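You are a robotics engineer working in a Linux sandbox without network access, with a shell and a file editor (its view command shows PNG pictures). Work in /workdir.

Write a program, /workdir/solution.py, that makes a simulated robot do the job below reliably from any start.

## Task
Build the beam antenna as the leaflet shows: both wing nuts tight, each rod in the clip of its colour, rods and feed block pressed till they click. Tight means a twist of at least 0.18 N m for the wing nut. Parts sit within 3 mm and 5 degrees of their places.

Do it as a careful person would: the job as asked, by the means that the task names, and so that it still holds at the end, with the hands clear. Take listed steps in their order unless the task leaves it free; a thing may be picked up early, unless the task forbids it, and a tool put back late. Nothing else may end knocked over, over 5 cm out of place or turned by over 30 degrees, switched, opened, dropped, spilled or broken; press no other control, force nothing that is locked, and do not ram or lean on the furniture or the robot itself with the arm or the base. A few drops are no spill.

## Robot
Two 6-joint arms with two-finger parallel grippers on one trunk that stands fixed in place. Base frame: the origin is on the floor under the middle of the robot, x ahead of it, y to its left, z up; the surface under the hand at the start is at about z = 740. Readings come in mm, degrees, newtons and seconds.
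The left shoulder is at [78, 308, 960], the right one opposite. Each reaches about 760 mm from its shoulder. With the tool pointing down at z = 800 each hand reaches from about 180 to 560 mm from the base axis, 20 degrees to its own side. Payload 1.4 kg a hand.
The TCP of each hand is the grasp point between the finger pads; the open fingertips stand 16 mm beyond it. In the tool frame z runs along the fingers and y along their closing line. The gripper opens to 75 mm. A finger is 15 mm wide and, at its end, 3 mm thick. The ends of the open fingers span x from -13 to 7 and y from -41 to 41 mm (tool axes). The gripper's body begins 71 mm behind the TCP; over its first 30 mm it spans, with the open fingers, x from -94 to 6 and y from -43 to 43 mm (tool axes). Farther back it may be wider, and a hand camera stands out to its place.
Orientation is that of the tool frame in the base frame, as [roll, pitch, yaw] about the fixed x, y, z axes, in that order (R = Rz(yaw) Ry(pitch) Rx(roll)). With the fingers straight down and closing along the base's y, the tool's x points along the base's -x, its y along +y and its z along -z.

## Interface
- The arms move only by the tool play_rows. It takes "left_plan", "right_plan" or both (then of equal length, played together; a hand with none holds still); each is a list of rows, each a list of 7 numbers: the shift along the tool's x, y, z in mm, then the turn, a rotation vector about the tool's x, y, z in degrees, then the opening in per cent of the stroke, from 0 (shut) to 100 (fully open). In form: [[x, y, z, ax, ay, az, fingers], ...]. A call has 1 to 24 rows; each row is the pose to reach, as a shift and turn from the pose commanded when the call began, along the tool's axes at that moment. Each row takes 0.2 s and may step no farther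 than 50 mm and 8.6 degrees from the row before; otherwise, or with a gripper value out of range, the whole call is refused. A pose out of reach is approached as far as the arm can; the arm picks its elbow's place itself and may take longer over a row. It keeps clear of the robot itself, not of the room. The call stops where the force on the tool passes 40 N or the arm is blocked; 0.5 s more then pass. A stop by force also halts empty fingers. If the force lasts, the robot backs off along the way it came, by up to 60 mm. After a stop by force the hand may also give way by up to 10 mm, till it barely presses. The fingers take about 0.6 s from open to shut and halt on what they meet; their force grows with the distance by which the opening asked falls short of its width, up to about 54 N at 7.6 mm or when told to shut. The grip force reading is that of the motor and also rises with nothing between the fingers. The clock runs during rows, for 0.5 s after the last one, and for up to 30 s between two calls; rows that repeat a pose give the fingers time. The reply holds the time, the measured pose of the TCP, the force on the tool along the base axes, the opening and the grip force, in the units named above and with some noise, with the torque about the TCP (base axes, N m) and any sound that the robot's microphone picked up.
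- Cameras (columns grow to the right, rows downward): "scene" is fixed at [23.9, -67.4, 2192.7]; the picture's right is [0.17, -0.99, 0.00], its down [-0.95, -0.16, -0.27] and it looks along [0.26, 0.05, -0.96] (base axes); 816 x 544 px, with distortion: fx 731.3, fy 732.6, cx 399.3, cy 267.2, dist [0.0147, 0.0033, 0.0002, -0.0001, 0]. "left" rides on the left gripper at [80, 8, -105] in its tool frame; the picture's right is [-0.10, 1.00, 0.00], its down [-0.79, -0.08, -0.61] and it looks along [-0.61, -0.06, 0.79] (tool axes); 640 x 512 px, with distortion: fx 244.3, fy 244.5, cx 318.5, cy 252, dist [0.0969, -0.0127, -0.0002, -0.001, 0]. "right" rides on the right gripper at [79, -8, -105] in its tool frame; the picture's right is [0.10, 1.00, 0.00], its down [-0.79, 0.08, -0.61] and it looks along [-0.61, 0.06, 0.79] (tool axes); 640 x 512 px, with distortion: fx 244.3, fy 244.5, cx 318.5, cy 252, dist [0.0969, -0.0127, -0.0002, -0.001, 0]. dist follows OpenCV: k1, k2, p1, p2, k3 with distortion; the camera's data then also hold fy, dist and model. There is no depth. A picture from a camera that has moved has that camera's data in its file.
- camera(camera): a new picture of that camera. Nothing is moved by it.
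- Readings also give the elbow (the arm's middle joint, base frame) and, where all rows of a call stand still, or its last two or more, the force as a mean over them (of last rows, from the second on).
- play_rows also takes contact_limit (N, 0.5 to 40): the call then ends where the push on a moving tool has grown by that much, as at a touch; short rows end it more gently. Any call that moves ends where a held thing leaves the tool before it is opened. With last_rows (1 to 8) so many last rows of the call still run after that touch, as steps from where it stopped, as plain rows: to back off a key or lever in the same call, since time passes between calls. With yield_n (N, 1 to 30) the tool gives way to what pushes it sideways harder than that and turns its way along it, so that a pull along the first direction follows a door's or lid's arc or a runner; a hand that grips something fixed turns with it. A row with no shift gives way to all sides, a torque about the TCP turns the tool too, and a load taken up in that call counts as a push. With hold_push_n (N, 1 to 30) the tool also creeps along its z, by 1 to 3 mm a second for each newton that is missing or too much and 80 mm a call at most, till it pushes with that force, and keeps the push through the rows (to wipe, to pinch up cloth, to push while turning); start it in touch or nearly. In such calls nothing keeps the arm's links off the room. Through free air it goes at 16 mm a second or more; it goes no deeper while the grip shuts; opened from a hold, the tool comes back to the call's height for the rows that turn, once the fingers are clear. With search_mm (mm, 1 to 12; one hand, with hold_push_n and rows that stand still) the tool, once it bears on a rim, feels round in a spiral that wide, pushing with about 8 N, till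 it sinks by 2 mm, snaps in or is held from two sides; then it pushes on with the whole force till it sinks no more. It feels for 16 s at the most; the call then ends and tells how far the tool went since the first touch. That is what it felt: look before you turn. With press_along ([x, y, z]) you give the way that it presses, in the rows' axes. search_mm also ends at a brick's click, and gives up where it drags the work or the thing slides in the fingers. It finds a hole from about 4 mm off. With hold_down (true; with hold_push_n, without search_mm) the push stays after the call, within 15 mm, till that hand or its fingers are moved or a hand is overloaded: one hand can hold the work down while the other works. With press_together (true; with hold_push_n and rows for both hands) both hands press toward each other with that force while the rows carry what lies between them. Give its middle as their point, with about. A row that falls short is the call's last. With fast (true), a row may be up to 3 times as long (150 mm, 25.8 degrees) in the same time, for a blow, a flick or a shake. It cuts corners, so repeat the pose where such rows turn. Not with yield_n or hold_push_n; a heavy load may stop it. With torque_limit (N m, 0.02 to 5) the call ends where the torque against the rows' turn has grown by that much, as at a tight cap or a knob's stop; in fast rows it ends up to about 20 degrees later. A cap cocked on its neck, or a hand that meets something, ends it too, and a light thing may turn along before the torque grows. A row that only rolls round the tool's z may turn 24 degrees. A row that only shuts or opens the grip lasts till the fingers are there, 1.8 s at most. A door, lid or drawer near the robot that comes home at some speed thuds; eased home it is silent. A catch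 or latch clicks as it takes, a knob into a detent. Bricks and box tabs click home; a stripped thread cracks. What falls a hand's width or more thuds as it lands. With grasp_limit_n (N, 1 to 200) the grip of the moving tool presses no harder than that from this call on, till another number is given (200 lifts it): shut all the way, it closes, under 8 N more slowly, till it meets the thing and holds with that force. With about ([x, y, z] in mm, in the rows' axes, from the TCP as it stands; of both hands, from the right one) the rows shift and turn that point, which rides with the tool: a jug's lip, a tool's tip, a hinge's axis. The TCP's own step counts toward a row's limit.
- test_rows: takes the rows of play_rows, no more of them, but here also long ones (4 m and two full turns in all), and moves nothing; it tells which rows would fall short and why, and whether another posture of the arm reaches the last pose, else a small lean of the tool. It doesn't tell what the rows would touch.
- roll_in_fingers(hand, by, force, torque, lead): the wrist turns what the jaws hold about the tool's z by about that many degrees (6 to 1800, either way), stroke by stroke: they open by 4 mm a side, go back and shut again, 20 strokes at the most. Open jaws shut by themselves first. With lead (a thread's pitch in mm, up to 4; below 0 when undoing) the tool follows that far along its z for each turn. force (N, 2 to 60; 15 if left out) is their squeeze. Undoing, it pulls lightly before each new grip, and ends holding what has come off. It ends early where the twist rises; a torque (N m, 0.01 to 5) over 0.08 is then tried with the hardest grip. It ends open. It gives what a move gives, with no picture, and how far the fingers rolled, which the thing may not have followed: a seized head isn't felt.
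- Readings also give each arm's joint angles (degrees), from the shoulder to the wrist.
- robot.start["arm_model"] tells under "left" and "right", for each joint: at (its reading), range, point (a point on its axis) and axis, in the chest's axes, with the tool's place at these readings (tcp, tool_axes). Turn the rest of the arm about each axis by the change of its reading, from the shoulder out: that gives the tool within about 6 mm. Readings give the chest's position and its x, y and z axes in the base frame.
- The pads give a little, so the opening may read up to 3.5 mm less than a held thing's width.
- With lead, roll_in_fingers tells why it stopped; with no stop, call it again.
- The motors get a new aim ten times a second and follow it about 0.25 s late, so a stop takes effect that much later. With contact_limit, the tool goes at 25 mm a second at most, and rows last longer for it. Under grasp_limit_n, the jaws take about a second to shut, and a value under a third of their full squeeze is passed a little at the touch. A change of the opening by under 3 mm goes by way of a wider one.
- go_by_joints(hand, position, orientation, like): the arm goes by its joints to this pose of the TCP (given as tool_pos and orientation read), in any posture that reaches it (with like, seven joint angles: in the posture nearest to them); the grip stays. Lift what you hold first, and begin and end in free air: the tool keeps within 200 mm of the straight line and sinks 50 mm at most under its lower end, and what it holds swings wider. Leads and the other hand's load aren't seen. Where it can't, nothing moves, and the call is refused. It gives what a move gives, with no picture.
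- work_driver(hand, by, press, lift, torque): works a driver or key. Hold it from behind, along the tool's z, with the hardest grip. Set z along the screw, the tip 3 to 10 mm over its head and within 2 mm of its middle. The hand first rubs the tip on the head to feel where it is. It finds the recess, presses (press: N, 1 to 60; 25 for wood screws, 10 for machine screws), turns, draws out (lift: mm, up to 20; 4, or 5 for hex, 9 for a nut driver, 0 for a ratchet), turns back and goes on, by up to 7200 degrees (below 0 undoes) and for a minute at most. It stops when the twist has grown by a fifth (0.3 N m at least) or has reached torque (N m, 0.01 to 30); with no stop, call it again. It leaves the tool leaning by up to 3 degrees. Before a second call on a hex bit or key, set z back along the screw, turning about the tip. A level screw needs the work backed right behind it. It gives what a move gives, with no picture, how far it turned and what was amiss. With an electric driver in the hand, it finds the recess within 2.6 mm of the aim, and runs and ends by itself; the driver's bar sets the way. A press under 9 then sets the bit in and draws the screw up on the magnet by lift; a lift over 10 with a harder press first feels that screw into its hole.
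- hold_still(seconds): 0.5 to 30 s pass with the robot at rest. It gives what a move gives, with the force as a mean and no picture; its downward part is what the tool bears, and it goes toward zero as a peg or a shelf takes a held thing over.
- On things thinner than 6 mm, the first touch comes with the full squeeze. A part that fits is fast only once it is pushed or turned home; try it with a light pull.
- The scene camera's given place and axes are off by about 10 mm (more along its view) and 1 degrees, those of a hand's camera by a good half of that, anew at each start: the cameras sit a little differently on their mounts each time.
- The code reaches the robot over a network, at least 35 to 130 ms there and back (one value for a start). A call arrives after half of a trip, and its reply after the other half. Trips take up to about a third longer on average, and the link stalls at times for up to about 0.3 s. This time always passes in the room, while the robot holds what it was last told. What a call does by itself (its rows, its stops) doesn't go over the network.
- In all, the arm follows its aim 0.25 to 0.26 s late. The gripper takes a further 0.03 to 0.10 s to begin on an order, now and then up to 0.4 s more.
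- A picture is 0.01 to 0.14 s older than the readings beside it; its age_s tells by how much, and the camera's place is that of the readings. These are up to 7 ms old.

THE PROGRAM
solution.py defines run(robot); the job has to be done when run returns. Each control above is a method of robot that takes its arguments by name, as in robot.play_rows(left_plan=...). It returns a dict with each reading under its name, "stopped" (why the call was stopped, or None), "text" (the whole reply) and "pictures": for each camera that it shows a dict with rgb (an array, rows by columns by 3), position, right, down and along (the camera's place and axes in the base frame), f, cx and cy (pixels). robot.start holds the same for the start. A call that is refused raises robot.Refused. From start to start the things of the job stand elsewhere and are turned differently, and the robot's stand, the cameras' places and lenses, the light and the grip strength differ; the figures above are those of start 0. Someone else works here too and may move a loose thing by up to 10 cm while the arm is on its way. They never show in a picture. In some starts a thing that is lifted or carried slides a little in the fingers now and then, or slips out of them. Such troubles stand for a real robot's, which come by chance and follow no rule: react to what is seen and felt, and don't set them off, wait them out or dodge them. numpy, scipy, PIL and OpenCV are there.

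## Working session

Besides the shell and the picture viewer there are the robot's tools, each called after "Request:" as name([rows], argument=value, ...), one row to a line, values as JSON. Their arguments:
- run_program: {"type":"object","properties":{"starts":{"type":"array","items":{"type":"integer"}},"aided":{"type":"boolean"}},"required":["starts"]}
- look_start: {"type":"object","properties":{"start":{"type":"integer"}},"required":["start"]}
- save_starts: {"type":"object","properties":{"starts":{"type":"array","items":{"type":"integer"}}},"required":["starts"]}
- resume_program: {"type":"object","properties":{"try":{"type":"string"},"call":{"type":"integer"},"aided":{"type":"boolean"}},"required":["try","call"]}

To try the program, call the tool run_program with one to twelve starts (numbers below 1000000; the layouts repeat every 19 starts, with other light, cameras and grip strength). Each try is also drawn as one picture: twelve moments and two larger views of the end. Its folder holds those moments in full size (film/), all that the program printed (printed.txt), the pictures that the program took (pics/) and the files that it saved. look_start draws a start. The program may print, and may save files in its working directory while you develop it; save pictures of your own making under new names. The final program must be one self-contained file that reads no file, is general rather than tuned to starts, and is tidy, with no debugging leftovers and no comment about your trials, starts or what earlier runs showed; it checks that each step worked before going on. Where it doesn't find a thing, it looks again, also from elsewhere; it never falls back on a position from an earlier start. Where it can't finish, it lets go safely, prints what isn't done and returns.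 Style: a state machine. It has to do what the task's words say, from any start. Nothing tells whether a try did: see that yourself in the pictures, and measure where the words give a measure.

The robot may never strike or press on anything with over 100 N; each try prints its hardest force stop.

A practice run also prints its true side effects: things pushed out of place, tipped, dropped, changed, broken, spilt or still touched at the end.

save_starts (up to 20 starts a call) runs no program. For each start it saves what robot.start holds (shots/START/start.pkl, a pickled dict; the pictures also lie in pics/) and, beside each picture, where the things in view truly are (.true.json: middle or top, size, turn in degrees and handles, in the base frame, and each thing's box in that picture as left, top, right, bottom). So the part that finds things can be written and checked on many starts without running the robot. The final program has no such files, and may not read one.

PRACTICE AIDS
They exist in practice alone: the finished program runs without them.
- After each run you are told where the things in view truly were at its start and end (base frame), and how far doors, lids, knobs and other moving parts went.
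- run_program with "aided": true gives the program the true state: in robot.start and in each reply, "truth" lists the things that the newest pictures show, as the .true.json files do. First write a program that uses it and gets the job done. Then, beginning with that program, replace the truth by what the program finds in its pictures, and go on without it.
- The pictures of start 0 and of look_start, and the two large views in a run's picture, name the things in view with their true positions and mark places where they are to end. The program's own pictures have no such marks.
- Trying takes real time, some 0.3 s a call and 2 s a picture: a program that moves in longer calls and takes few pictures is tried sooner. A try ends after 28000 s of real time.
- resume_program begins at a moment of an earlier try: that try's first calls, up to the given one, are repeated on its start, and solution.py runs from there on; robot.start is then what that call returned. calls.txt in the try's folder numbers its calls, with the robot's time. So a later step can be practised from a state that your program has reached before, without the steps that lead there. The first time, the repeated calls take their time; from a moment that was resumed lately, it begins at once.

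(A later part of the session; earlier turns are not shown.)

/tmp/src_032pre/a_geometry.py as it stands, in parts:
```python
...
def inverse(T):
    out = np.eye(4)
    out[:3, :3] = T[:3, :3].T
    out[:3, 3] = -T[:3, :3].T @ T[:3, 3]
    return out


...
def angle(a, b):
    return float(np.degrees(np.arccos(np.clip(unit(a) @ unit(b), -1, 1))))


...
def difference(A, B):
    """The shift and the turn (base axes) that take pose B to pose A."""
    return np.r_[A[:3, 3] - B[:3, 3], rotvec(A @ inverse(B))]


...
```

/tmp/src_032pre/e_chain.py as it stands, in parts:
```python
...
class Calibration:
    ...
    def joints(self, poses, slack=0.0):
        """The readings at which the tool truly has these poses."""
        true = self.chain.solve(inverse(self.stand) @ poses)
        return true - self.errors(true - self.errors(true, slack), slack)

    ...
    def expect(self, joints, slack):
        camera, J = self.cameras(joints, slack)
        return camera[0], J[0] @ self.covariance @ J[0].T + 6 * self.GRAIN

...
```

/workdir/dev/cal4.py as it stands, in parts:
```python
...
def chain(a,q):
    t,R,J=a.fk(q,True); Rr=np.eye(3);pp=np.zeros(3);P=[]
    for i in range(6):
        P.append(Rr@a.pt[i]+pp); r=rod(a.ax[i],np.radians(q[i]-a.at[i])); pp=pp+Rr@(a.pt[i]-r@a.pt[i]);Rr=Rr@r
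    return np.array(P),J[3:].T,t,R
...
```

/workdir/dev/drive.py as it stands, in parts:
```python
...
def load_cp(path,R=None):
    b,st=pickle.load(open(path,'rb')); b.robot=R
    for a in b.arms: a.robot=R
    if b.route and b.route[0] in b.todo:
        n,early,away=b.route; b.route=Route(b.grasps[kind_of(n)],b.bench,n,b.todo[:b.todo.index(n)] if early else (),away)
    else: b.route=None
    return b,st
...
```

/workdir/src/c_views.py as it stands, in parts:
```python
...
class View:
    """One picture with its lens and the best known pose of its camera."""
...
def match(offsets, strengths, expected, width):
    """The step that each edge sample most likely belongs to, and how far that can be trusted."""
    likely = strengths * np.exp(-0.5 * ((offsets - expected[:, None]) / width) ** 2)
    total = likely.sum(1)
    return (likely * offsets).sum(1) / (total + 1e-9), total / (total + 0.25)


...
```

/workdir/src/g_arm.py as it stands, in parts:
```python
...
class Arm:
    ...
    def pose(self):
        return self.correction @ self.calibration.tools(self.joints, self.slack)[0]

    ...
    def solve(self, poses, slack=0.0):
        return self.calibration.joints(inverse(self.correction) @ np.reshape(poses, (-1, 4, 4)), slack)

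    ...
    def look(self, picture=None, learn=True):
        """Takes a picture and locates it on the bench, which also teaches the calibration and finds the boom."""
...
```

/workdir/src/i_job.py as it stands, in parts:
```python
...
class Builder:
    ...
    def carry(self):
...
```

```bash
cd /workdir; cut -c1-190 runs/033_start70/log.txt | sed -n 1,175p
```

```text
[0 0] == LOCATE None cpu 1
[0 0]    look left 0.79 [-12.17   4.33  -4.99  -1.22  -3.55   1.5 ] boom [-0.13  0.11 -0.04]
[0 0]    look right 0.72 [ 0.6   9.21  2.92 -1.43  1.46 -0.63] boom [-0.28  0.07  0.  ]
[2 7.3] == SURVEY None cpu 5
[4 10.7]    look left 0.84 [ 3.19  3.01 -6.63 -0.64  0.38 -0.06] boom [-0.27  0.07 -0.  ]
[6 14.5]    look left 0.85 [-1.8  -0.56  0.11  0.02 -0.13 -0.08] boom [-0.14 -0.17 -0.01]
[8 17.2]    look left 0.79 [-0.34 -0.31 -1.15  0.1   0.22  0.07] boom [-0.28  0.01 -0.01]
[10 22.7]    look left 0.79 [-2.4   0.16 -0.45  0.09  0.2  -0.05] boom [ 0.12 -0.03  0.03]
[12 25.3]    look left 0.82 [ 0.56 -0.26  0.1   0.01 -0.11 -0.03] boom [ 0.28 -0.38 -0.01]
[14 27.9]    look left 0.85 [-1.31 -0.6  -0.26 -0.03  0.02 -0.08] boom [-0.03 -0.24 -0.01]
[18 36.0]    look right 0.74 [ 1.52  1.75 -0.15  0.61  0.29  0.07] boom [-0.26 -0.13 -0.  ]
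[20 39.8]    look right 0.7 [0.35 0.18 0.62 0.   0.04 0.01] boom [-0.46 -0.28 -0.01]
[22 42.6]    look right 0.78 [-0.69 -0.54  0.3  -0.14  0.09 -0.  ] boom [-0.24 -0.   -0.01]
[24 46.3]    look right 0.77 [-0.46 -0.8   0.42 -0.15  0.16  0.11] boom [-0.06  0.05  0.01]
[26 48.9]    look right 0.81 [ 0.1   0.31  0.55 -0.01 -0.16  0.05] boom [ 0.09 -0.04  0.01]
[28 51.7]    look right 0.79 [-1.22 -0.25 -0.27 -0.04 -0.04 -0.  ] boom [ 0.04 -0.17 -0.  ]
[28 51.7]    seen feed 0.8 0.33 [ -90.64 -130.09  766.75] 1.1
[28 51.7]    seen black 0.78 0.28 [-216.95  301.05  751.78] 0.94
[28 51.7]    seen orange 0.77 0.37 [-148.96   73.07  763.57] 0.81
[28 51.7]    seen blue 0.75 0.11 [ -59.4  -338.04  766.71] 0.17
[28 51.7]    seen yellow 0.73 0.09 [  72.88 -375.97  763.48] 1.46
[28 51.7]    seen brown 0.73 0.3 [132.21 249.04 763.39] 0.24
[28 51.7]    seen bracket 0.72 0.17 [-182.9   -14.01  757.64] 0.11
[28 51.7]    seen green 0.72 0.24 [-31.95 345.08 763.46] 1.25
[28 51.7]    seen red 0.71 0.23 [   2.38 -407.95  763.12] 1.49
[28 51.7]    seen nut 1 0.61 0.26 [-84.97 -82.93 761.37] 1.21
[28 51.7]    seen nut 2 0.58 0.28 [  70.12 -162.14  761.4 ] 1.62
[28 51.7]    seen white 0.55 0.11 [-159.88 -313.92  768.31] 1.04
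[28 51.7] == SEEK  cpu 66
[30 84.6]    look right 0.77 [ 0.09 -0.27 -0.12 -0.04  0.07  0.04] boom [ 0.16  0.08 -0.01]
[32 88.2]    look right 0.71 [-1.35  0.09 -0.48  0.02  0.01 -0.21] boom [0.21 0.09 0.01]
[32 88.2]    seen nut 2 0.6 0.3 [  70.23 -162.12  761.43] 1.45
[32 88.2] == SEEK  cpu 75
[34 100.6]    look right 0.73 [-0.08  0.21  0.14  0.06  0.04  0.04] boom [-0.1  -0.21 -0.  ]
[36 104.2]    look right 0.79 [-1.1  -0.02  0.42 -0.07  0.   -0.14] boom [-0.16 -0.13 -0.  ]
[36 104.2]    seen white 0.6 0.3 [-159.99 -313.91  768.59] 0.29
[36 104.2] == SEEK  cpu 77
[36 104.2] == CHOOSE  cpu 77
[36 104.2]    plan bracket 0.16 left 18.5 30.5 False 20.0
[36 104.2] == PICK bracket cpu 77
[41 119.1]    look left 0.8 [-2.18  0.89  1.15 -0.19 -0.4   0.06] boom [ 0.07 -0.05  0.02]
[41 119.1]    follow bracket 0.76 0.75 [-0.06  0.04  0.04 -0.17  0.05 -0.06] [-0.06 -0.01  0.13 -0.77  0.23 -0.2 ]
[48 128.2]    at grasp [ 1.35 -1.08 -0.19 -0.18 -0.33 -0.19] [-1.   2.   3.4]
[50 129.8]    look left 0.73 [-0.32  0.33  0.65  0.05 -0.08  0.04] boom [0.12 0.15 0.03]
[50 129.8]    grip 17.3 0.7 0.7 [ 0.18  0.08  0.17 -0.24 -0.26  0.25] [-0.1   0.31  0.25 -0.08 -0.41  0.42]
[50 129.8] == LIFT bracket cpu 78
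[50 129.8]    lift out 1 [ 0.  0. 26.]
[51 131.9] == CARRY bracket cpu 78
[52 131.9]    look left 0.79 [-0.28  0.25  0.19  0.04 -0.06  0.04] boom [0.04 0.08 0.01]
[52 131.9]    load 0.68 0.68 17.3 [ 0.02 -0.01 -0.09 -0.04  0.02  0.02] [ 0.25 -0.13 -0.42 -0.31  0.4   0.05]
[52 131.9]    destination -0.32 True [ -0.17 188.87 785.7 ]
[52 131.9]    lift out 1 [ 0.  0. 26.]
[54 138.7] == INSERT bracket cpu 79
[55 138.7]    look left 0.83 [ 0.03 -0.43  0.03 -0.05 -0.03 -0.08] boom [ 0.11 -0.13  0.02]
[55 138.7]    load 0.72 0.72 17.3 [ 0.02  0.01 -0.09 -0.12 -0.02 -0.06] [ 0.23 -0.04 -0.42 -0.39  0.09 -0.19]
[57 140.6]    look left 0.81 [ 0.22  0.06 -0.16 -0.01 -0.01  0.05] boom [-0.   -0.19  0.03]
[57 140.6]    load 0.75 0.74 17.3 [-0.02 -0.02 -0.01 -0.04 -0.02 -0.01] [ 0.01 -0.01 -0.04 -0.02  0.02 -0.01]
[59 143.2]    look left 0.79 [ 0.07  0.05 -0.18 -0.01 -0.06 -0.08] boom [-0.08 -0.15  0.03]
[59 143.2]    tap 1 [ 0.8  -0.07  0.  ] [-0.  0.] [-0.53 -0.16  0.61  0.06  0.37 -0.31] [ 0.3 -0.2  4. ] False
[59 143.2] == PRESS bracket cpu 79
[60 144.6]    press 3 [-0.27  0.38  0.44  0.01  0.06 -0.14] [ 0.7 -0.8  3.5] False
[64 149.2]    look left 0.78 [ 0.15  0.13 -0.28 -0.02  0.02  0.01] boom [-0.1  -0.07  0.04]
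[64 149.2]    offset bracket 0.68 [-0.41  0.38  0.63 -0.51 -0.52 -0.77]
[64 149.2] == CHOOSE  cpu 79
[64 149.2]    plan brown 3.44 left 20 32.0 True 40.0
[64 149.2] == PICK brown cpu 82
[67 156.4]    look left 0.71 [ 0.22  0.   -0.19  0.02 -0.21  0.02] boom [ 0.26 -0.23  0.05]
[67 156.4]    follow brown 0.85 0.84 [ 0.12 -0.04 -0.01 -0.01  0.09  0.24] [ 0.44 -0.13 -0.12 -0.29  0.01  0.23]
[70 161.0]    at grasp [-0.66 -0.65 -0.05  0.11  0.11 -0.18] [-0.1  0.8  0.3]
[72 162.6]    look left 0.7 [-0.29 -0.66 -0.75  0.07 -0.34  0.43] boom [-0.41  0.11  0.01]
[72 162.6]    grip 19.0 0.8 0.8 [0.06 0.07 0.02 0.26 0.03 0.26] [ 0.37  0.17 -0.07  0.63 -0.04 -0.01]
[72 162.6] == LIFT brown cpu 82
[72 162.6]    lift out 1 [ 0.  0. 26.]
[73 164.6] == CARRY brown cpu 82
[74 164.6]    look left 0.75 [-1.38  0.58 -0.94 -0.07 -0.11  0.12] boom [-0.44 -0.   -0.  ]
[74 164.6]    load 0.81 0.81 19.0 [-0.06 -0.04  0.02  0.02 -0.02 -0.03] [-0.32 -0.06  0.32  0.04 -0.11 -0.06]
[74 164.6]    destination 2.0 False [-105.47  233.42  752.  ]
[74 164.6]    lift out 1 [ 0.  0. 26.]
[76 170.5] == PUT_DOWN brown cpu 83
[77 170.5]    look left 0.77 [ 0.23 -0.08  1.77  0.16 -0.    0.18] boom [-0.11 -0.71  0.06]
[77 170.5]    load 0.79 0.79 19.0 [-0.03  0.    0.08  0.02  0.    0.05] [-0.63 -0.05  1.    0.03 -0.11  0.09]
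[79 173.6]    put [-2.51  0.36  0.42  0.05  0.62  0.22] [-1.1  2.5  3.3]
[82 177.0]    look left 0.76 [-0.17 -0.54  0.39 -0.    0.04  0.09] boom [-0.16 -1.03  0.04]
[82 177.0]    follow brown 0.78 0.8 [ 0.34 -0.48 -0.04  0.17  0.04  0.05] [ 0.73 -1.33 -0.45  0.29 -0.24  0.04]
[82 177.0] == CHOOSE  cpu 83
[82 177.0]    plan nut 1 0.39 left 31.6 43.6 False 30.0
[82 177.0] == PICK nut 1 cpu 83
[85 182.7]    look left 0.74 [ 1.14  0.36  0.7   0.05 -0.1  -0.02] boom [ 0.15 -0.18  0.02]
[85 182.7]    follow nut 1 0.74 0.72 [ 0.04  0.26 -0.02 -0.01 -0.01 -0.21] [ 0.02  0.38  0.05 -0.12  0.26 -0.98]
[91 190.5]    at grasp [-0.01 -0.37  0.22 -0.42 -0.2  -0.06] [-0.3  0.9  0.5]
[93 192.1]    look left 0.69 [-0.09 -0.47  0.56  0.1   0.01 -0.05] boom [0.07 0.18 0.04]
[93 192.1]    grip 30.9 0.66 0.69 [-0.3  -0.31  0.39 -0.08  0.35 -0.3 ] [-0.02  0.09  0.28 -0.15  0.41 -1.24]
[93 192.1] == LIFT nut 1 cpu 84
[93 192.1]    lift out 1 [ 0.  0. 26.]
[94 194.2] == CARRY nut 1 cpu 84
[95 194.2]    look left 0.73 [-0.14  0.13  0.85 -0.02 -0.    0.  ] boom [-0.01  0.19  0.02]
[95 194.2]    load 0.63 0.65 30.9 [-0.09  0.01 -0.08 -0.04 -0.02  0.11] [ 0.16  0.01 -0.78 -0.18 -0.38  0.13]
[95 194.2]    destination -0.23 True [ -0.01 216.97 797.26]
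[96 199.1] == START_NUT nut 1 cpu 84
[97 199.1]    look left 0.76 [ 0.1  -0.15 -0.31 -0.03 -0.03  0.05] boom [ 0.09 -0.09  0.04]
[97 199.1]    load 0.66 0.67 30.9 [-0.01 -0.01 -0.02  0.    0.04 -0.  ] [ 0.27  0.02 -0.31  0.04  1.95  0.03]
[99 201.4]    look left 0.77 [ 0.07 -0.2  -0.28 -0.04 -0.01  0.08] boom [ 0.1  -0.05  0.04]
[99 201.4]    load 0.73 0.74 30.9 [ 0.01 -0.05 -0.04  0.21  0.    0.02] [ 0.38 -0.04 -0.7   0.23 -0.46 -0.1 ]
[101 203.5]    look left 0.77 [ 0.07 -0.47 -0.12  0.04 -0.04  0.12] boom [ 0.09 -0.76  0.02]
[101 203.5]    tap 1 [ 0.8  -0.02  0.  ] [-0.  0.] [-0.55  1.49 -0.92  0.1   0.24  0.13] [-1.5  0.9  4.4] False
[101 203.5] == START_NUT nut 1 cpu 85
[103 205.5]    look left 0.77 [ 0.05 -0.2   0.01  0.01 -0.02  0.06] boom [-0.48 -0.86  0.  ]
[103 205.5]    load 0.73 0.75 30.9 [-0.02 -0.03 -0.04  0.18 -0.04  0.06] [ 0.4   0.01 -0.78  0.17  0.15  0.06]
[105 207.6]    look left 0.76 [-0.01 -0.5  -0.16  0.06 -0.04  0.12] boom [-0.31 -0.79  0.02]
[105 207.6]    tap 2 [ 1.1  -0.84 -0.07] [ 0. -0.] [-0.16  1.25 -0.89  0.25  0.23  0.01] [-1.7  1.2  4.7] False
[106 209.9]    started 85 [-0.41  1.33 -1.04  0.14  0.06  0.79] [-3.1  0.4  0.9] [-0.11 -0.03  0.05]
[108 212.9]    tug [ 0.99  0.53 -0.54  0.24  1.74  0.22] [-3.   0.1 -1.2]
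[109 214.9]    tug [-1.88  1.17 -0.45  0.34 -0.99  0.07] [ 3.1  1.  -2.7]
[112 220.6] == TIGHTEN nut 1 cpu 85
[115 227.5]    look left 0.77 [ 0.3  -0.2  -0.32 -0.01 -0.02  0.04] boom [-0.42 -1.15  0.02]
[115 227.5]    nut 0.7 796.54 [-0.56  0.15 -0.48 -0.05 -0.1  -0.34]
[116 229.1]    stroke left 90 20 [ 1.06 -0.05  0.69  0.04 -0.02 -0.19]
[118 233.9]    turned 89.51 False None [-0.8  0.4  1. ] [-0.08  0.05  0.06]
[119 235.1] == TIGHTEN nut 1 cpu 86
[122 241.4]    look left 0.77 [ 0.51 -0.26 -0.07  0.   -0.11 -0.01] boom [-0.54 -1.17  0.02]
[122 241.4]    nut 0.72 796.08 [-0.38  0.1  -0.2   0.04 -0.02 -0.11]
[123 243.0]    stroke left 90 -20 [-0.2  -0.15 -0.26  0.25  0.1  -0.16]
[125 247.8]    turned 89.67 False None [-2.  -0.9  0.6] [-0.06 -0.02  0.03]
[126 249.2] == TIGHTEN nut 1 cpu 86
[129 256.1]    look left 0.77 [ 0.22 -0.31  0.16 -0.01 -0.04  0.02] boom [-0.44 -1.33  0.02]
[129 256.1]    nut 0.66 795.71 [-0.2   0.22 -0.1  -0.04 -0.08 -0.26]
[132 260.2]    stroke left 90 -20 [-0.17 -0.19  0.45 -0.13  0.19 -0.03]
[134 265.0]    turned 89.74 False None [ 0.8 -0.5 -0.4] [-0.02 -0.02  0.03]
[135 266.4] == TIGHTEN nut 1 cpu 86
[138 272.7]    look left 0.76 [ 0.41 -0.06 -0.19  0.02 -0.06  0.05] boom [-0.67 -1.43  0.02]
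[138 272.7]    nut 0.73 795.42 [-0.26  0.03 -0.03 -0.01 -0.01  0.63]
[139 274.4]    stroke left 90 20 [0.26 0.03 0.76 0.17 0.17 0.13]
[141 279.2]    turned 89.85 False None [-2.5  0.8 -1. ] [0.03 0.01 0.06]
[142 280.6] == TIGHTEN nut 1 cpu 87
[145 287.4]    look left 0.76 [ 0.19 -0.22 -0.26 -0.02 -0.01  0.05] boom [-0.52 -1.61  0.03]
[145 287.4]    nut 0.72 795.18 [-0.09  0.17  0.03 -0.03 -0.1  -0.48]
[146 289.0]    stroke left 95 20 [ 0.4  -0.7   0.89 -0.17 -0.1  -0.34]
[148 293.8]    turned 94.83 False None [ 0.8 -0.8 -0.3] [0.02 0.01 0.04]
[149 295.2] == TIGHTEN nut 1 cpu 87
[152 301.5]    look left 0.77 [ 0.23 -0.41 -0.25  0.01 -0.06  0.02] boom [-0.55 -1.59  0.02]
[152 301.5]    nut 0.72 794.85 [-0.21  0.14 -0.06  0.   -0.03  0.14]
[153 303.3]    stroke left 85 -20 [-0.5  -0.33 -0.1   0.09  0.07 -0.11]
[155 307.9]    turned 84.93 False None [-2.5 -0.2 -0.1] [-0.03  0.02  0.04]
[156 309.2] == TIGHTEN nut 1 cpu 87
[159 316.2]    look left 0.78 [ 0.22 -0.11 -0.05 -0.02 -0.01  0.05] boom [-0.53 -1.59  0.02]
[159 316.2]    nut 0.7 794.62 [-0.05  0.15  0.02 -0.1  -0.1   0.39]
[160 317.8]    stroke left 95 -20 [-0.04  0.4   0.91  0.23  0.06  0.26]
[162 322.6]    turned 94.56 False None [-2.2 -0.5  0.8] [-0.07  0.06  0.07]
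[163 324.0] == TIGHTEN nut 1 cpu 87
[166 330.3]    look left 0.78 [ 0.24 -0.21 -0.04 -0.   -0.06  0.03] boom [-0.68 -1.78  0.02]
[166 330.3]    nut 0.71 794.3 [-0.16  0.2  -0.05  0.   -0.08 -0.3 ]
[167 331.9]    stroke left 85 20 [ 0.08 -0.28  0.79  0.1   0.2   0.  ]
[169 336.5]    turned 84.37 False None [-3.7 -1.  -0.4] [-0.03  0.04  0.06]
[170 337.9] == TIGHTEN nut 1 cpu 88
[173 344.8]    look left 0.77 [ 0.18 -0.09 -0.16 -0.02 -0.02  0.07] boom [-0.53 -1.67  0.03]
[173 344.8]    nut 0.69 794.18 [ 0.04  0.26  0.13 -0.   -0.06  0.59]
[174 346.4]    stroke left 95 20 [ 0.17  0.5   0.74  0.15 -0.16  0.14]
[176 351.2]    turned 94.9 False None [-0.4 -0.2  0.6] [-0.02  0.03  0.05]
[177 352.6] == TIGHTEN nut 1 cpu 88
[180 358.9]    look left 0.77 [ 0.12 -0.09 -0.1   0.   -0.02  0.03] boom [-0.56 -1.93  0.02]
[180 358.9]    nut 0.73 793.86 [-0.14  0.23 -0.04  0.03 -0.02  0.82]
[181 360.6]    stroke left 90 -20 [-0.63 -0.8   0.15  0.24  0.28  0.01]
[183 366.0]    turned 89.54 False None [2.9 0.8 2.7] [-0.02  0.09  0.05]
[184 367.4] == TIGHTEN nut 1 cpu 88
[187 374.2]    look left 0.76 [ 0.22 -0.2  -0.1  -0.02 -0.    0.05] boom [-0.47 -1.66  0.03]
[187 374.2]    nut 0.69 793.6 [-0.07  0.22  0.   -0.06 -0.09  0.03]
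[190 378.3]    stroke left 90 -20 [-2.42 -0.42  0.85 -0.19  0.22  0.16]
[192 383.1]    turned 89.67 False None [-2.3  0.3  0. ] [-0.04  0.01  0.  ]
[193 384.5] == TIGHTEN nut 1 cpu 89
[196 390.8]    look left 0.77 [ 0.22 -0.19  0.02 -0.01 -0.02  0.03] boom [-0.49 -2.1   0.01]
[196 390.8]    nut 0.7 793.33 [-0.18  0.25 -0.01  0.01 -0.03 -0.1 ]
[197 392.4]    stroke left 90 20 [-0.98 -0.35  1.09  0.22  0.18 -0.21]
[199 397.3]    turned 89.98 False None [ 0.7  0.1 -0.2] [0.01 0.02 0.06]
[200 398.9] == TIGHTEN nut 1 cpu 89
[203 405.9]    look left 0.77 [ 0.2  -0.21  0.02 -0.02 -0.    0.05] boom [-0.56 -2.02  0.02]
```

```bash
cd /workdir && grep -n go_by runs/032_start70/calls.txt | tr '\n' ';'; ls runs/033_start70/cp | tr '\n' ' '; cat > dev/t52.py <<'E'
from drive import *
import glob
b,st=load_cp('/workdir/runs/033_start70/cp/96.pkl'); a=b.arms[0]; held=a.load[1]
def pic(run,n,side='left'):
    d=json.load(open(f'/workdir/runs/{run}/pics/{n:03d}_{side}.json')); d['rgb']=cv2.imread(f'/workdir/runs/{run}/pics/{n:03d}_{side}.png')[...,::-1]; return d
run='032_start70'
for f in sorted(glob.glob(f'/workdir/runs/{run}/pics/*_left.png')):
    n=int(os.path.basename(f)[:3])
    if not 45<n<400: continue
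    p=pic(run,n); a.joints=a.aim=a.chain.solve((View(p).pose@inverse(a.mount))[None])[0]
    a.opening=30.9; ex=a.calibration.expect(a.joints,a.slack)[0]
    v=a.look(p,learn=False); nut=v.tool@held
    print(n,round(v.found,2),'surprise',difference(v.pose,ex),'nut',nut[:3,3]-carry(b.bench.boom,[0,218,STUD_TOP]),'tilt',round(angle(nut[:3,2],Z),1),'q',a.joints.round(1),'boom',carry(b.bench.boom,BOOM.middle)[:2])
E
cd dev && python t52.py
```

```text
1:1 5.4 s go_by_joints;2:2 7.0 s go_by_joints;16:16 32.4 s go_by_joints;34:34 104.4 s go_by_joints;355:355 559.0 s go_by_joints;101.pkl 112.pkl 119.pkl 126.pkl 135.pkl 142.pkl 149.pkl 156.pkl 163.pkl 170.pkl 177.pkl 184.pkl 193.pkl 200.pkl 207.pkl 214.pkl 221.pkl 228.pkl 235.pkl 242.pkl 249.pkl 258.pkl 267.pkl 28.pkl 282.pkl 293.pkl 32.pkl 36.pkl 51.pkl 54.pkl 64.pkl 73.pkl 82.pkl 94.pkl 96.pkl 48 0.79 surprise [-0.01  1.11  0.2   0.08 -0.18  0.17] nut [-183.95 -215.59  -19.1 ] tilt 9.5 q [ 32.6  33.7 102.   37.6  72.3 -59.6] boom [ 0.24 -0.2 ]
59 0.73 surprise [ 0.15  0.84  0.65  0.08 -0.16  0.2 ] nut [-182.8  -227.59  -49.18] tilt 9.6 q [ 34.   38.6 101.7  32.6  72.6 -58.5] boom [ 0.26 -0.09]
61 0.76 surprise [-0.93 -0.31 -0.17  0.13 -0.06 -0.13] nut [-186.59 -224.04  -27.25] tilt 10.4 q [ 33.8  35.8 100.4  37.7  72.8 -58.7] boom [ 0.23 -0.12]
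65 0.68 surprise [-0.23 -1.14 -0.16 -0.07 -0.03 -0.25] nut [-11.23 -30.75   6.8 ] tilt 11.6 q [ 4.8 51.8 63.9 49.9 91.   3. ] boom [ 0.03 -0.12]
67 0.65 surprise [ 0.02 -1.32 -0.02 -0.05 -0.05 -0.24] nut [ -8.58 -29.12  -3.61] tilt 11.4 q [ 4.6 52.9 64.5 48.1 91.3  3.4] boom [-0.05 -0.07]
69 0.77 surprise [ 0.15  0.65 -0.14 -0.07 -0.16  0.1 ] nut [ -5.24 -29.39 -15.04] tilt 10.5 q [ 4.9 53.6 65.9 45.2 91.3  3.2] boom [-0.12 -0.15]
75 0.8 surprise [ 0.34  0.88 -0.18  0.01 -0.03  0.08] nut [-15.13 -28.63  14.52] tilt 10.4 q [ 4.9 48.7 68.  47.8 91.3  3.3] boom [ 0.03 -0.15]
79 0.66 surprise [-0.74 -0.78  1.06 -0.34 -0.2  -0.7 ] nut [112.6   31.25 -17.8 ] tilt 10.6 q [-1.5 63.1 55.8 24.4 91.   0.1] boom [ 0.04 -2.22]
86 0.73 surprise [ 0.07 -0.51 -0.79 -0.04 -0.53 -0.17] nut [134.53  34.67 -43.95] tilt 10.8 q [-1.6 73.5 40.8 29.1 91.2  0.2] boom [ 0.23 -2.31]
88 0.84 surprise [-2.16  1.27 -1.07 -0.01 -0.32  0.27] nut [128.81  30.42 -28.06] tilt 9.4 q [-1.2 72.8 37.9 33.9 91.   0. ] boom [ 0.15 -0.24]
91 0.75 surprise [ 0.28 -0.99  0.69  0.14  0.08  0.02] nut [-102.56   12.84  -13.74] tilt 10.3 q [-11.5  34.7 103.5  37.   50.8 -78.7] boom [ 0.11 -0.78]
97 0.77 surprise [ 0.09 -1.2   0.22  0.03  0.12 -0.08] nut [-114.54   33.84  -22.03] tilt 10.1 q [-14.8  35.5 104.1  38.9  50.8 -82.4] boom [-0.01 -1.21]
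101 0.61 surprise [-0.57 -1.2   0.91  0.01 -0.08 -0.17] nut [ -83.92 -282.5   -17.68] tilt 0.6 q [ 29.3  57.3  60.7  52.6  62.2 -64.4] boom [ 0.28 -2.69]
110 0.65 surprise [-0.69 -1.03  0.68  0.08 -0.15 -0.16] nut [ -85.56 -297.88  -45.47] tilt 0.6 q [ 30.9  60.9  60.2  48.4  62.5 -62. ] boom [ 0.45 -2.47]
112 0.74 surprise [-0.17  1.02  0.24  0.11  0.03  0.19] nut [ -86.37 -299.64  -22.61] tilt 0.7 q [ 31.1  59.   58.4  52.4  62.6 -62.1] boom [0.05 0.13]
114 0.77 surprise [ 0.29 -1.37 -0.26 -0.04 -0.11 -0.19] nut [-1.67 -4.63 24.55] tilt 0.4 q [ 1.8 40.1 83.6 30.  90.6  0.6] boom [ 0.3  -0.12]
116 0.78 surprise [ 0.12 -1.36 -0.52 -0.04 -0.08 -0.14] nut [-1.66 -2.78  5.32] tilt 0.3 q [ 1.7 41.9 85.2 26.9 90.8  0.7] boom [ 0.39 -0.04]
119 0.78 surprise [ 0.48  0.7  -0.15  0.01 -0.09  0.26] nut [-0.63 -0.14 -1.36] tilt 0.1 q [ 2.  42.7 85.4 25.9 91.2  1.1] boom [ 0.3  -1.59]
121 0.77 surprise [ 0.27  0.86 -0.51  0.09  0.08  0.35] nut [-0.74 -0.43  0.47] tilt 0.4 q [ 2.1 42.6 84.8 26.9 91.1  1. ] boom [-0.12 -1.82]
123 0.76 surprise [ 0.58  0.5  -0.27 -0.   -0.11  0.19] nut [ 2.13 -4.51 -0.85] tilt 1.1 q [ 2.6 42.3 86.3 24.5 91.7  1.4] boom [-0.23 -1.7 ]
125 0.76 surprise [-0.04 -1.05 -0.51  0.07  0.02 -0.02] nut [-0.91 -2.26  5.68] tilt 0.3 q [ 2.1 41.7 85.4 26.6 91.4  1.2] boom [-0.11 -1.8 ]
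127 0.78 surprise [ 0.9   0.56 -0.04  0.03 -0.05  0.26] nut [-0.28 -0.19 -1.51] tilt 0.6 q [ 2.3 42.3 86.3 24.9 91.8  1.3] boom [ 0.19 -2.26]
130 0.76 surprise [ 0.16  0.87 -0.27  0.16  0.06  0.34] nut [-0.71 -0.47 -0.74] tilt 0.4 q [ 2.3 42.4 85.8 25.6 91.6  1.4] boom [-0.23 -2.36]
132 0.78 surprise [ 0.52  0.63  0.09  0.11 -0.05  0.29] nut [-0.07 -0.41 -1.29] tilt 1.3 q [ 2.6 42.3 86.3 25.  92.7  1.6] boom [-0.23 -2.31]
134 0.75 surprise [-0.03 -1.26 -0.77  0.1   0.04  0.01] nut [ 0.46 -2.68  7.01] tilt 0.8 q [ 2.3 41.5 85.4 26.4 91.9  1.4] boom [-0.16 -2.37]
136 0.75 surprise [ 0.65  0.42 -0.15  0.12 -0.07  0.28] nut [ 3.12 -5.25 -0.92] tilt 1.0 q [ 2.7 42.5 85.9 24.6 91.5  1.7] boom [-0.17 -2.4 ]
138 0.77 surprise [ 0.43 -1.36 -0.33 -0.01 -0.02 -0.07] nut [-2.45 -0.02  5.15] tilt 0.7 q [ 2.  41.1 86.7 25.7 91.7  1. ] boom [-0.16 -2.33]
140 0.78 surprise [ 0.49  0.43 -0.05 -0.   -0.08  0.3 ] nut [-0.56  0.01 -1.49] tilt 1.1 q [ 2.4 41.9 87.1 24.1 92.3  1.9] boom [-0.04 -2.43]
143 0.76 surprise [ 0.16  0.4  -0.41  0.12  0.02  0.39] nut [-0.94 -1.37  6.07] tilt 1.1 q [ 2.6 41.2 86.4 25.6 92.2  1.4] boom [-0.14 -2.49]
145 0.78 surprise [ 0.55  0.59 -0.14  0.09 -0.08  0.25] nut [ 0.29 -3.79 -0.95] tilt 1.0 q [ 2.8 42.2 86.5 24.6 92.1  1.6] boom [-0.18 -2.49]
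151 0.76 surprise [-0.39  1.22 -0.28  0.07 -0.02  0.2 ] nut [-0.84 -1.31 21.87] tilt 0.7 q [ -1.5  43.7  77.3  38.5  71.4 -37.7] boom [-0.53 -2.56]
154 0.78 surprise [-0.06  0.58 -0.7  -0.02 -0.04  0.15] nut [-0.39  0.84 28.1 ] tilt 0.5 q [ 2.2 39.9 83.2 30.6 91.9  1.6] boom [-0.35 -2.48]
156 0.77 surprise [ 0.32  0.37 -0.24 -0.05 -0.08  0.24] nut [-0.15 -0.66  4.73] tilt 0.7 q [ 2.5 42.  85.1 26.7 92.2  1.3] boom [-0.31 -2.44]
158 0.78 surprise [ 0.43 -1.71 -0.07 -0.02 -0.08 -0.06] nut [-0.61  0.06 -1.48] tilt 0.6 q [ 2.  42.7 85.6 25.6 92.3  1.8] boom [ 0.22 -2.45]
160 0.77 surprise [-0.18 -1.31 -0.39  0.08  0.02 -0.04] nut [-0.51  0.04  0.61] tilt 0.7 q [ 2.  42.7 84.7 26.8 91.7  0.9] boom [-0.16 -2.15]
162 0.77 surprise [ 0.46  0.57  0.01  0.03 -0.08  0.21] nut [ 1.35  0.83 -1.32] tilt 1.1 q [ 2.3 42.6 85.8 25.1 92.3  1.3] boom [-0.08 -2.16]
169 0.71 surprise [-0.46  0.54 -0.25  0.03 -0.17  0.18] nut [-0.85  1.02 32.13] tilt 1.2 q [ -1.9  43.   76.3  40.   71.1 -38.3] boom [-0.36 -2.3 ]
171 0.73 surprise [ 0.1   0.54 -0.74 -0.05 -0.12  0.24] nut [-0.8   2.28 40.14] tilt 1.2 q [ 1.9 38.6 82.8 31.6 91.4  1.1] boom [-0.17 -2.27]
173 0.73 surprise [ 0.21  0.45 -0.44 -0.03 -0.12  0.25] nut [-0.58  0.9  17.36] tilt 1.0 q [ 2.1 40.6 84.8 27.7 91.6  1.1] boom [-0.42 -2.16]
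176 0.73 surprise [ 0.42  0.41 -0.37 -0.02 -0.13  0.24] nut [1.18 0.7  7.06] tilt 1.2 q [ 2.1 41.6 85.6 25.7 91.6  1.1] boom [-0.66 -2.2 ]
182 0.72 surprise [-0.33  1.15  0.02  0.05 -0.1   0.17] nut [-1.73  2.78 31.77] tilt 1.3 q [ -2.2  42.8  76.8  39.6  70.7 -38.4] boom [-0.84 -2.36]
184 0.73 surprise [ 0.04  0.68 -0.72 -0.03 -0.1   0.23] nut [-1.2   2.57 40.27] tilt 1.3 q [ 1.8 38.4 83.1 31.3 91.3  0.8] boom [-0.61 -2.18]
187 0.73 surprise [ 0.3   0.62 -0.46 -0.04 -0.16  0.21] nut [ 1.13  0.73 19.56] tilt 1.6 q [ 2.1 40.3 85.  27.3 91.6  1.2] boom [-0.75 -2.22]
189 0.74 surprise [ 0.33  0.25 -0.43  0.   -0.08  0.24] nut [0.14 0.49 6.15] tilt 1.5 q [ 2.1 41.3 86.5 24.8 91.8  1.2] boom [-0.81 -2.17]
195 0.72 surprise [-0.34  1.04 -0.27  0.05 -0.12  0.18] nut [-1.05  1.13 34.25] tilt 1.5 q [ -2.1  42.7  76.3  40.   70.5 -38.4] boom [-0.97 -2.31]
198 0.72 surprise [-0.02  0.66 -0.75 -0.02 -0.12  0.2 ] nut [ 0.22  1.82 40.3 ] tilt 1.9 q [ 2.  38.3 83.5 30.5 91.6  1. ] boom [-0.74 -2.15]
200 0.74 surprise [ 0.43  0.6  -0.34 -0.02 -0.12  0.24] nut [ 0.65  1.44 17.72] tilt 1.7 q [ 2.  40.2 85.7 26.6 91.6  1. ] boom [-0.84 -2.17]
202 0.73 surprise [ 0.35  0.47 -0.14 -0.01 -0.13  0.22] nut [0.49 1.11 6.74] tilt 2.0 q [ 2.1 41.  87.1 24.1 91.8  1. ] boom [-0.92 -2.18]
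208 0.73 surprise [-0.35  0.92 -0.27  0.03 -0.13  0.16] nut [-0.35  1.16 31.19] tilt 1.7 q [ -2.2  42.9  76.8  39.2  70.4 -38.5] boom [-1.03 -2.34]
211 0.74 surprise [-0.14  0.96 -0.72 -0.04 -0.12  0.17] nut [-0.09  1.6  40.67] tilt 2.0 q [ 2.  38.1 83.8 30.2 91.4  0.9] boom [-0.82 -2.22]
213 0.73 surprise [ 0.24  0.44 -0.37 -0.05 -0.14  0.24] nut [-0.14 -0.18 16.52] tilt 1.9 q [ 2.2 40.1 86.3 25.9 91.8  1.2] boom [-0.9  -2.21]
215 0.73 surprise [ 0.38 -1.7  -0.43 -0.02 -0.12 -0.05] nut [0.27 1.48 7.03] tilt 1.9 q [ 1.8 40.9 87.  24.3 91.9  1.2] boom [-0.94 -2.15]
221 0.73 surprise [-0.36  0.91 -0.12  0.05 -0.09  0.18] nut [-0.61  2.69 32.55] tilt 1.8 q [ -2.4  42.6  77.   39.1  70.3 -38.4] boom [-1.08 -2.32]
224 0.74 surprise [-0.06  0.62 -0.91 -0.02 -0.11  0.18] nut [-0.22  1.48 40.07] tilt 2.1 q [ 1.9 38.  84.1 29.9 91.1  0.8] boom [-0.83 -2.2 ]
226 0.73 surprise [ 0.5   0.56 -0.25 -0.01 -0.12  0.22] nut [ 0.53  0.72 18.53] tilt 2.2 q [ 2.1 39.7 86.5 25.7 91.6  1.1] boom [-0.85 -2.21]
228 0.72 surprise [ 0.37  0.62 -0.17 -0.04 -0.13  0.23] nut [1.26 0.29 6.66] tilt 2.4 q [ 2.2 40.8 87.7 23.2 91.8  1.1] boom [-0.97 -2.13]
234 0.73 surprise [-0.07  0.49 -0.32  0.05 -0.08  0.1 ] nut [-1.75  0.48 31.43] tilt 2.0 q [ -2.3  42.4  77.7  38.6  70.  -38.5] boom [-1.02 -2.32]
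237 0.73 surprise [ 0.12  0.73 -0.93 -0.06 -0.1   0.17] nut [-0.22  2.42 40.08] tilt 2.3 q [ 1.8 37.7 84.6 29.4 91.3  0.9] boom [-0.76 -2.21]
239 0.74 surprise [ 0.04  0.5  -0.62 -0.06 -0.15  0.23] nut [ 0.22  0.61 17.35] tilt 2.5 q [ 2.1 39.6 87.  25.  91.7  1.1] boom [-0.89 -2.22]
241 0.73 surprise [ 0.54  0.53 -0.42 -0.04 -0.11  0.21] nut [0.9  0.19 6.94] tilt 2.5 q [ 2.2 40.6 87.9 23.1 91.8  1.1] boom [-0.94 -2.2 ]
247 0.72 surprise [-0.16  1.08 -0.21  0.05 -0.1   0.15] nut [-1.03  1.17 32.51] tilt 2.3 q [ -2.2  42.1  78.1  38.1  70.2 -38.2] boom [-1.05 -2.27]
249 0.74 surprise [ 0.18  0.55 -0.78 -0.03 -0.08  0.17] nut [ 0.01  1.78 40.4 ] tilt 2.6 q [ 1.9 37.5 85.1 28.8 91.4  1. ] boom [-0.77 -2.23]
252 0.72 surprise [ 0.29  0.53 -0.39 -0.05 -0.13  0.27] nut [ 0.66  1.34 17.57] tilt 2.6 q [ 2.1 39.5 87.2 24.8 91.7  1.2] boom [-0.85 -2.14]
254 0.73 surprise [ 0.2   0.54 -0.37 -0.03 -0.11  0.23] nut [0.72 0.85 6.63] tilt 2.6 q [ 2.2 40.6 88.2 22.8 91.9  1.2] boom [-0.95 -2.21]
260 0.72 surprise [-0.32  0.83 -0.04  0.06 -0.08  0.18] nut [-1.13  1.2  30.55] tilt 2.4 q [ -2.4  42.3  78.2  37.9  69.7 -38.3] boom [-0.93 -2.35]
262 0.74 surprise [ 0.04  0.58 -0.87 -0.05 -0.11  0.21] nut [ 0.24  2.4  40.37] tilt 2.8 q [ 1.9 37.5 85.2 28.6 91.5  1. ] boom [-0.73 -2.23]
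264 0.73 surprise [ 0.44  0.25 -0.33 -0.01 -0.16  0.23] nut [ 1.15  0.95 17.9 ] tilt 2.8 q [ 2.  39.4 87.4 24.5 91.5  1. ] boom [-0.82 -2.17]
267 0.73 surprise [ 0.38  0.39 -0.22 -0.   -0.11  0.21] nut [0.68 1.46 7.09] tilt 2.9 q [ 2.1 40.3 88.7 22.3 91.9  1.2] boom [-0.98 -2.11]
273 0.73 surprise [-0.15  0.52 -0.22  0.05 -0.1   0.11] nut [-0.78  0.3  32.39] tilt 2.6 q [ -2.4  42.   78.3  37.8  69.7 -38.2] boom [-1.05 -2.33]
275 0.75 surprise [ 0.3   1.49 -0.76 -0.1   0.01 -0.03] nut [-123.07 -206.53   -2.64] tilt 3.1 q [ 31.6  29.2 109.8  12.9  97.7  11.1] boom [-0.58 -2.17]
281 0.74 surprise [ 0.14  1.54 -0.95 -0.13 -0.03 -0.02] nut [-137.69 -204.26    3.87] tilt 3.8 q [ 32.4  25.4 114.3  11.5  98.   11.7] boom [-0.49 -2.05]
284 0.78 surprise [ 0.05  0.99 -0.53 -0.1  -0.   -0.03] nut [-136.4  -203.02   -3.7 ] tilt 8.6 q [30.5 34.7 97.2 31.3 93.9  9.7] boom [-0.54 -2.  ]
296 0.78 surprise [ 0.26  1.22 -0.58 -0.07 -0.01 -0.02] nut [-132.59 -202.63    3.08] tilt 7.7 q [30.2 33.8 97.1 31.3 93.7  9.8] boom [-0.58 -2.02]
300 0.72 surprise [ 0.54  1.35 -0.27 -0.18 -0.01  0.01] nut [-140.95 -200.18   -9.41] tilt 11.2 q [ 32.9  23.3 126.3  -5.8  99.   10.1] boom [-0.73 -2.12]
312 0.73 surprise [ 0.46  1.59 -0.67 -0.17  0.01 -0.04] nut [-137.28 -202.15   -0.64] tilt 12.5 q [ 32.6  22.1 126.4  -6.2  98.5   9.9] boom [-0.59 -2.11]
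315 0.77 surprise [ 0.22  1.11 -0.4  -0.11 -0.03 -0.01] nut [-135.95 -202.57   -4.8 ] tilt 7.6 q [30.5 33.9 99.  29.3 93.8  9. ] boom [-0.55 -2.01]
328 0.78 surprise [ 0.15  1.4  -0.79 -0.04  0.01  0.01] nut [-133.23 -203.09    1.8 ] tilt 7.0 q [30.2 33.2 98.6 29.6 93.3  9.5] boom [-0.47 -2.06]
331 0.82 surprise [-0.49  1.12  0.19 -0.16  0.03 -0.08] nut [-128.37 -219.29  -10.31] tilt 10.0 q [ 33.4  47.9  74.4  64.6 108.9 103.8] boom [-0.59 -2.22]
344 0.82 surprise [-0.48  1.07 -0.2  -0.12 -0.06 -0.13] nut [-128.13 -219.33   -7.12] tilt 9.5 q [ 33.5  48.6  72.3  66.8 109.1 104.1] boom [-0.56 -2.2 ]
347 0.73 surprise [ 0.58  1.66 -0.39 -0.18  0.01  0.01] nut [-140.12 -201.33   -9.32] tilt 11.1 q [ 33.3  23.6 125.7  -5.3  99.5  10. ] boom [-0.72 -2.12]
360 0.73 surprise [ 0.43  1.69 -0.82 -0.16  0.03 -0.03] nut [-137.54 -203.35   -0.94] tilt 12.8 q [ 33.2  22.1 126.6  -6.6  99.2   9.5] boom [-0.81 -2.07]
363 0.77 surprise [-0.38 -0.46 -0.15  0.02 -0.09 -0.29] nut [-129.74 -205.38    0.12] tilt 28.0 q [28.4 56.7 56.8 68.8 89.7  9.5] boom [-0.8 -2. ]
376 0.77 surprise [-0.64 -0.43 -0.61  0.01 -0.08 -0.28] nut [-131.74 -204.91    3.28] tilt 27.9 q [28.4 55.7 57.8 68.6 89.4  9. ] boom [-0.82 -1.89]
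379 0.75 surprise [ 0.04  0.4   1.    0.1  -0.05  0.08] nut [-120.21 -195.58  -10.97] tilt 9.2 q [ 25.8  44.9  80.3  55.4  69.5 -82.9] boom [-0.48 -2.48]
391 0.74 surprise [-0.62 -1.07  0.44  0.11  0.06 -0.11] nut [-115.78 -194.99   -6.27] tilt 8.8 q [ 25.1  44.7  79.5  56.1  69.1 -84.1] boom [-0.48 -2.25]
```

```bash
cd /workdir && python - <<'E'
import glob,os
L=[l.split() for l in open('runs/032_start70/calls.txt')]
pics=sorted({int(os.path.basename(f)[:3]) for f in glob.glob('runs/032_start70/pics/*.png')})[1:]
k=0; t0=0
for l in L:
    p=''
    if l[3]=='camera': p=pics[k]; k+=1
    if 88<=int(l[0])<=160: print(l[0],l[3][:4],round(float(l[1])-t0,1),p,end=' | ' if not p else '\n')
    t0=float(l[1])
E
python - <<'E'
import pickle,glob,collections,re
c=collections.Counter(); ex={}
for f in glob.glob('/workdir/runs/0[23]*/calls.pkl'):
    for i,(name,k,r) in enumerate(pickle.load(open(f,'rb'))):
        if name=='camera': continue
        for l in r['text'].split('\n'):
            if re.match(r'(t|left_\w+( angles)?|right_\w+( angles)?|chest \w+):',l): continue
            key=(re.sub(r'-?\d+(\.\d+)?','N',l)[:260],bool(r['stopped'])); c[key]+=1; ex[key]=(f.split('/')[3],i+1)
for k,n in c.most_common(60): print(n,k,ex[k])
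E
```

```text
88 play 1.2  | 89 play 1.6  | 90 came 0.1 110
91 play 2.4  | 92 came 0.1 112
93 play 4.8  | 94 came 0.1 114
95 play 2.2  | 96 came 0.1 116
97 play 1.9  | 98 came 0.1 119
99 play 1.9  | 100 came 0.1 121
101 play 2.1  | 102 came 0.1 123
103 play 1.9  | 104 came 0.1 125
105 play 1.9  | 106 came 0.1 127
107 play 1.9  | 108 came 0.1 130
109 play 1.9  | 110 came 0.1 132
111 play 1.6  | 112 came 0.1 134
113 play 2.4  | 114 came 0.1 136
115 play 1.8  | 116 came 0.1 138
117 play 2.2  | 118 came 0.1 140
119 play 1.8  | 120 came 0.1 143
121 play 2.0  | 122 came 0.1 145
123 play 2.2  | 124 play 1.4  | 125 play 1.6  | 126 play 1.8  | 127 play 2.0  | 128 came 0.1 151
129 play 3.2  | 130 came 0.1 154
131 play 2.3  | 132 came 0.1 156
133 play 2.2  | 134 came 0.1 158
135 play 1.8  | 136 came 0.1 160
137 play 2.1  | 138 came 0.1 162
139 play 2.8  | 140 play 1.2  | 141 play 1.6  | 142 play 2.0  | 143 play 1.8  | 144 came 0.1 169
145 play 3.1  | 146 came 0.1 171
147 play 2.6  | 148 came 0.1 173
149 play 2.8  | 150 came 0.1 176
151 play 2.2  | 152 play 1.2  | 153 play 1.6  | 154 play 2.0  | 155 play 1.8  | 156 came 0.1 182
157 play 3.2  | 158 came 0.1 184
159 play 2.3  | 160 came 0.1 187
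13705 ("left joints allow a turn about the tool's z of: [N, N]", False) ('029_start53', 634)
13115 ('left_mean force: [N, N, N]', False) ('029_start53', 674)
13115 ('right_mean force: [N, N, N]', False) ('029_start53', 674)
9558 ("right joints allow a turn about the tool's z of: [N, N]", False) ('029_start53', 674)
434 ('stops so far: N', False) ('029_start53', 674)
294 ('heard: snap', False) ('029_start53', 628)
70 ("left joints allow a turn about the tool's z of: [N, N]", True) ('029_start53', 560)
63 ('stopped in row N (left hand): the torque grew by the amount asked; the commanded pose is now the measured one', True) ('029_start53', 406)
41 ("right hand out of reach, approached as far as the arm can: row N (row N: the arm would meet the robot's body; short by N mm and N degrees)", False) ('025_start6', 352)
13 ("right joints allow a turn about the tool's z of: [N, N]", True) ('030_start59', 483)
9 ('stopped in row N (right hand): the held thing left the tool; the commanded pose is now the measured one', True) ('031_start39', 214)
6 ('heard: pop', False) ('029_start53', 561)
5 ('stopped in row N (left hand): the held thing left the tool; the commanded pose is now the measured one', True) ('026_start43', 42)
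3 ('left_mean force: [N, N, N]', True) ('026_start43', 42)
3 ('right_mean force: [N, N, N]', True) ('026_start43', 42)
3 ('stops so far: N', True) ('029_start53', 560)
3 ('stopped in row N (right hand): the torque grew by the amount asked; the commanded pose is now the measured one', True) ('030_start59', 483)
2 ('stopped in row N (left hand): the arm was blocked; the commanded pose is now the measured one', True) ('029_start53', 560)
1 ('left hand out of reach, approached as far as the arm can: row N (row N: joint N at its end (N is at the shoulder); short by N mm and N degrees)', False) ('023_start0', 62)
1 ('heard: thud', False) ('031_start40', 511)
1 ('heard: pop, pop', False) ('031_start40', 818)
1 ('stopped in row N (right hand): the arm was blocked; the commanded pose is now the measured one', True) ('031_start40', 1361)
1 ('heard: thud', True) ('030_start67', 613)
1 ('heard: snap, snap', False) ('030_start58', 652)
```

```bash
cd /workdir && cat > solution.py <<'E'
def run(robot):
    s=robot.start
    print(s['text']); print({k:v for k,v in s.items() if k in('stopped','heard')}, list(s))
    r=robot.hold_still(seconds=1); print(r['text'][:400])
E
```

```text
(no output)
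```

Request:
resume_program(try="032_start70", call=139)

```text
start 70: the program ran to its end; ended at 247 s after 1 calls; force stops 0; side effects: antenna nut0 is still touched; picture: runs/034_start70/film.png
truly, at the start (base frame, mm): mast bracket middle [377.0, 56.0, 758.0], turned -3.0 degrees; black antenna rod middle [343.0, 371.0, 752.0], turned 6.0 degrees; white antenna rod middle [400.0, -244.0, 768.0], turned -35.0 degrees; brown antenna rod middle [692.0, 319.0, 764.0], turned 93.0 degrees; red antenna rod middle [562.0, -338.0, 764.0], turned 13.0 degrees; orange antenna rod middle [411.0, 143.0, 764.0], turned 58.0 degrees; yellow antenna rod middle [633.0, -306.0, 764.0], turned 11.0 degrees; green antenna rod middle [528.0, 415.0, 764.0], turned -171.0 degrees; blue antenna rod middle [500.0, -268.0, 768.0], turned 0.0 degrees; purple feed block middle [469.0, -60.0, 767.0], turned -160.0 degrees; wing nut middle [475.0, -13.0, 762.0], turned 173.0 degrees; wing nut middle [630.0, -92.0, 762.0], turned -98.0 degrees; antenna boom middle [560.0, 70.0, 782.0], turned -90.0 degrees; beam antenna work board middle [535.0, 70.0, 759.0], turned -90.0 degrees
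truly, at the end (base frame, mm): mast bracket middle [560.0, 257.0, 792.0], turned 90.0 degrees; black antenna rod middle [343.0, 371.0, 752.0], turned 6.0 degrees; white antenna rod middle [400.0, -244.0, 768.0], turned -35.0 degrees; brown antenna rod middle [453.0, 303.0, 764.0], turned 21.0 degrees; red antenna rod middle [562.0, -338.0, 764.0], turned 13.0 degrees; orange antenna rod middle [411.0, 143.0, 764.0], turned 58.0 degrees; yellow antenna rod middle [633.0, -306.0, 764.0], turned 11.0 degrees; green antenna rod middle [528.0, 415.0, 764.0], turned -171.0 degrees; blue antenna rod middle [500.0, -268.0, 768.0], turned 0.0 degrees; purple feed block middle [469.0, -60.0, 767.0], turned -160.0 degrees; wing nut middle [561.0, 286.0, 815.0], turned -130.0 degrees; antenna boom middle [559.0, 68.0, 782.0], turned -90.0 degrees; beam antenna work board middle [535.0, 70.0, 759.0], turned -90.0 degrees; clothes brush middle [855.0, 380.0, 757.0], turned -170.0 degrees; beam antenna leaflet middle [835.0, 57.0, 873.0], turned -96.0 degrees; folded teal t-shirt middle [738.0, 619.0, 771.0], turned -89.0 degrees
t: 245.6
left_tool_pos: [557.8, 290.8, 823.7]
left_orientation: [-179.0, 28.2, 140.9]
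left_wrist_force: [-0.6, -0.2, -0.4]
left_torque: [0.04, -0.03, 0.01]
left_grip_width: 30.9
left_finger_force: 50.0
left_joint angles: [-2.2, 44.7, 0.0, 79.4, 34.6, 71.0, -38.0]
left_elbow: [264.9, 308.0, 1147.9]
right_tool_pos: [265.7, -473.3, 1002.5]
right_orientation: [179.9, 5.1, 139.7]
right_wrist_force: [-0.5, 0.5, 0.1]
right_torque: [0.01, 0.0, 0.01]
right_grip_width: 9.9
right_finger_force: 0.1
right_joint angles: [-40.2, 4.4, 0.0, 94.3, 76.2, 89.9, 0.1]
right_elbow: [91.0, -325.9, 1223.0]
left joints allow a turn about the tool's z of: [80.0, -160.0]
chest position: [-0.2, 0.0, 960.2]
chest axes: [[1.0, 0.0, 0.0], [0.0, 1.0, 0.0], [0.0, 0.0, 1.0]]
{'stopped': None} ['stopped', 'text', 't', 'left_tool_pos', 'left_orientation', 'left_wrist_force', 'left_torque', 'left_grip_width', 'left_finger_force', 'left_joint angles', 'left_elbow', 'right_tool_pos', 'right_orientation', 'right_wrist_force', 'right_torque', 'right_grip_width', 'right_finger_force', 'right_joint angles', 'right_elbow', "left joints allow a turn about the tool's z of", 'chest position', 'chest axes', 'pictures', 'arm_model']
t: 247.2
left_tool_pos: [557.9, 290.9, 823.7]
left_orientation: [-179.0, 28.2, 140.9]
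left_wrist_force: [-1.4, 0.4, 0.6]
left_mean force: [-1.26, -0.39, 0.04]
left_torque: [0.0, -0.02, 0.04]
left_grip_width: 30.9
left_finger_force: 50.4
left_joint angles: [-2.2, 44.7, 0.0, 79.4, 34.6, 71.0, -38.0]
left_elbow: [265.9, 308.0, 1147.7]
right_tool_pos: [265.7, -473.3, 1002.5]
right_orientation: [179.9,
```

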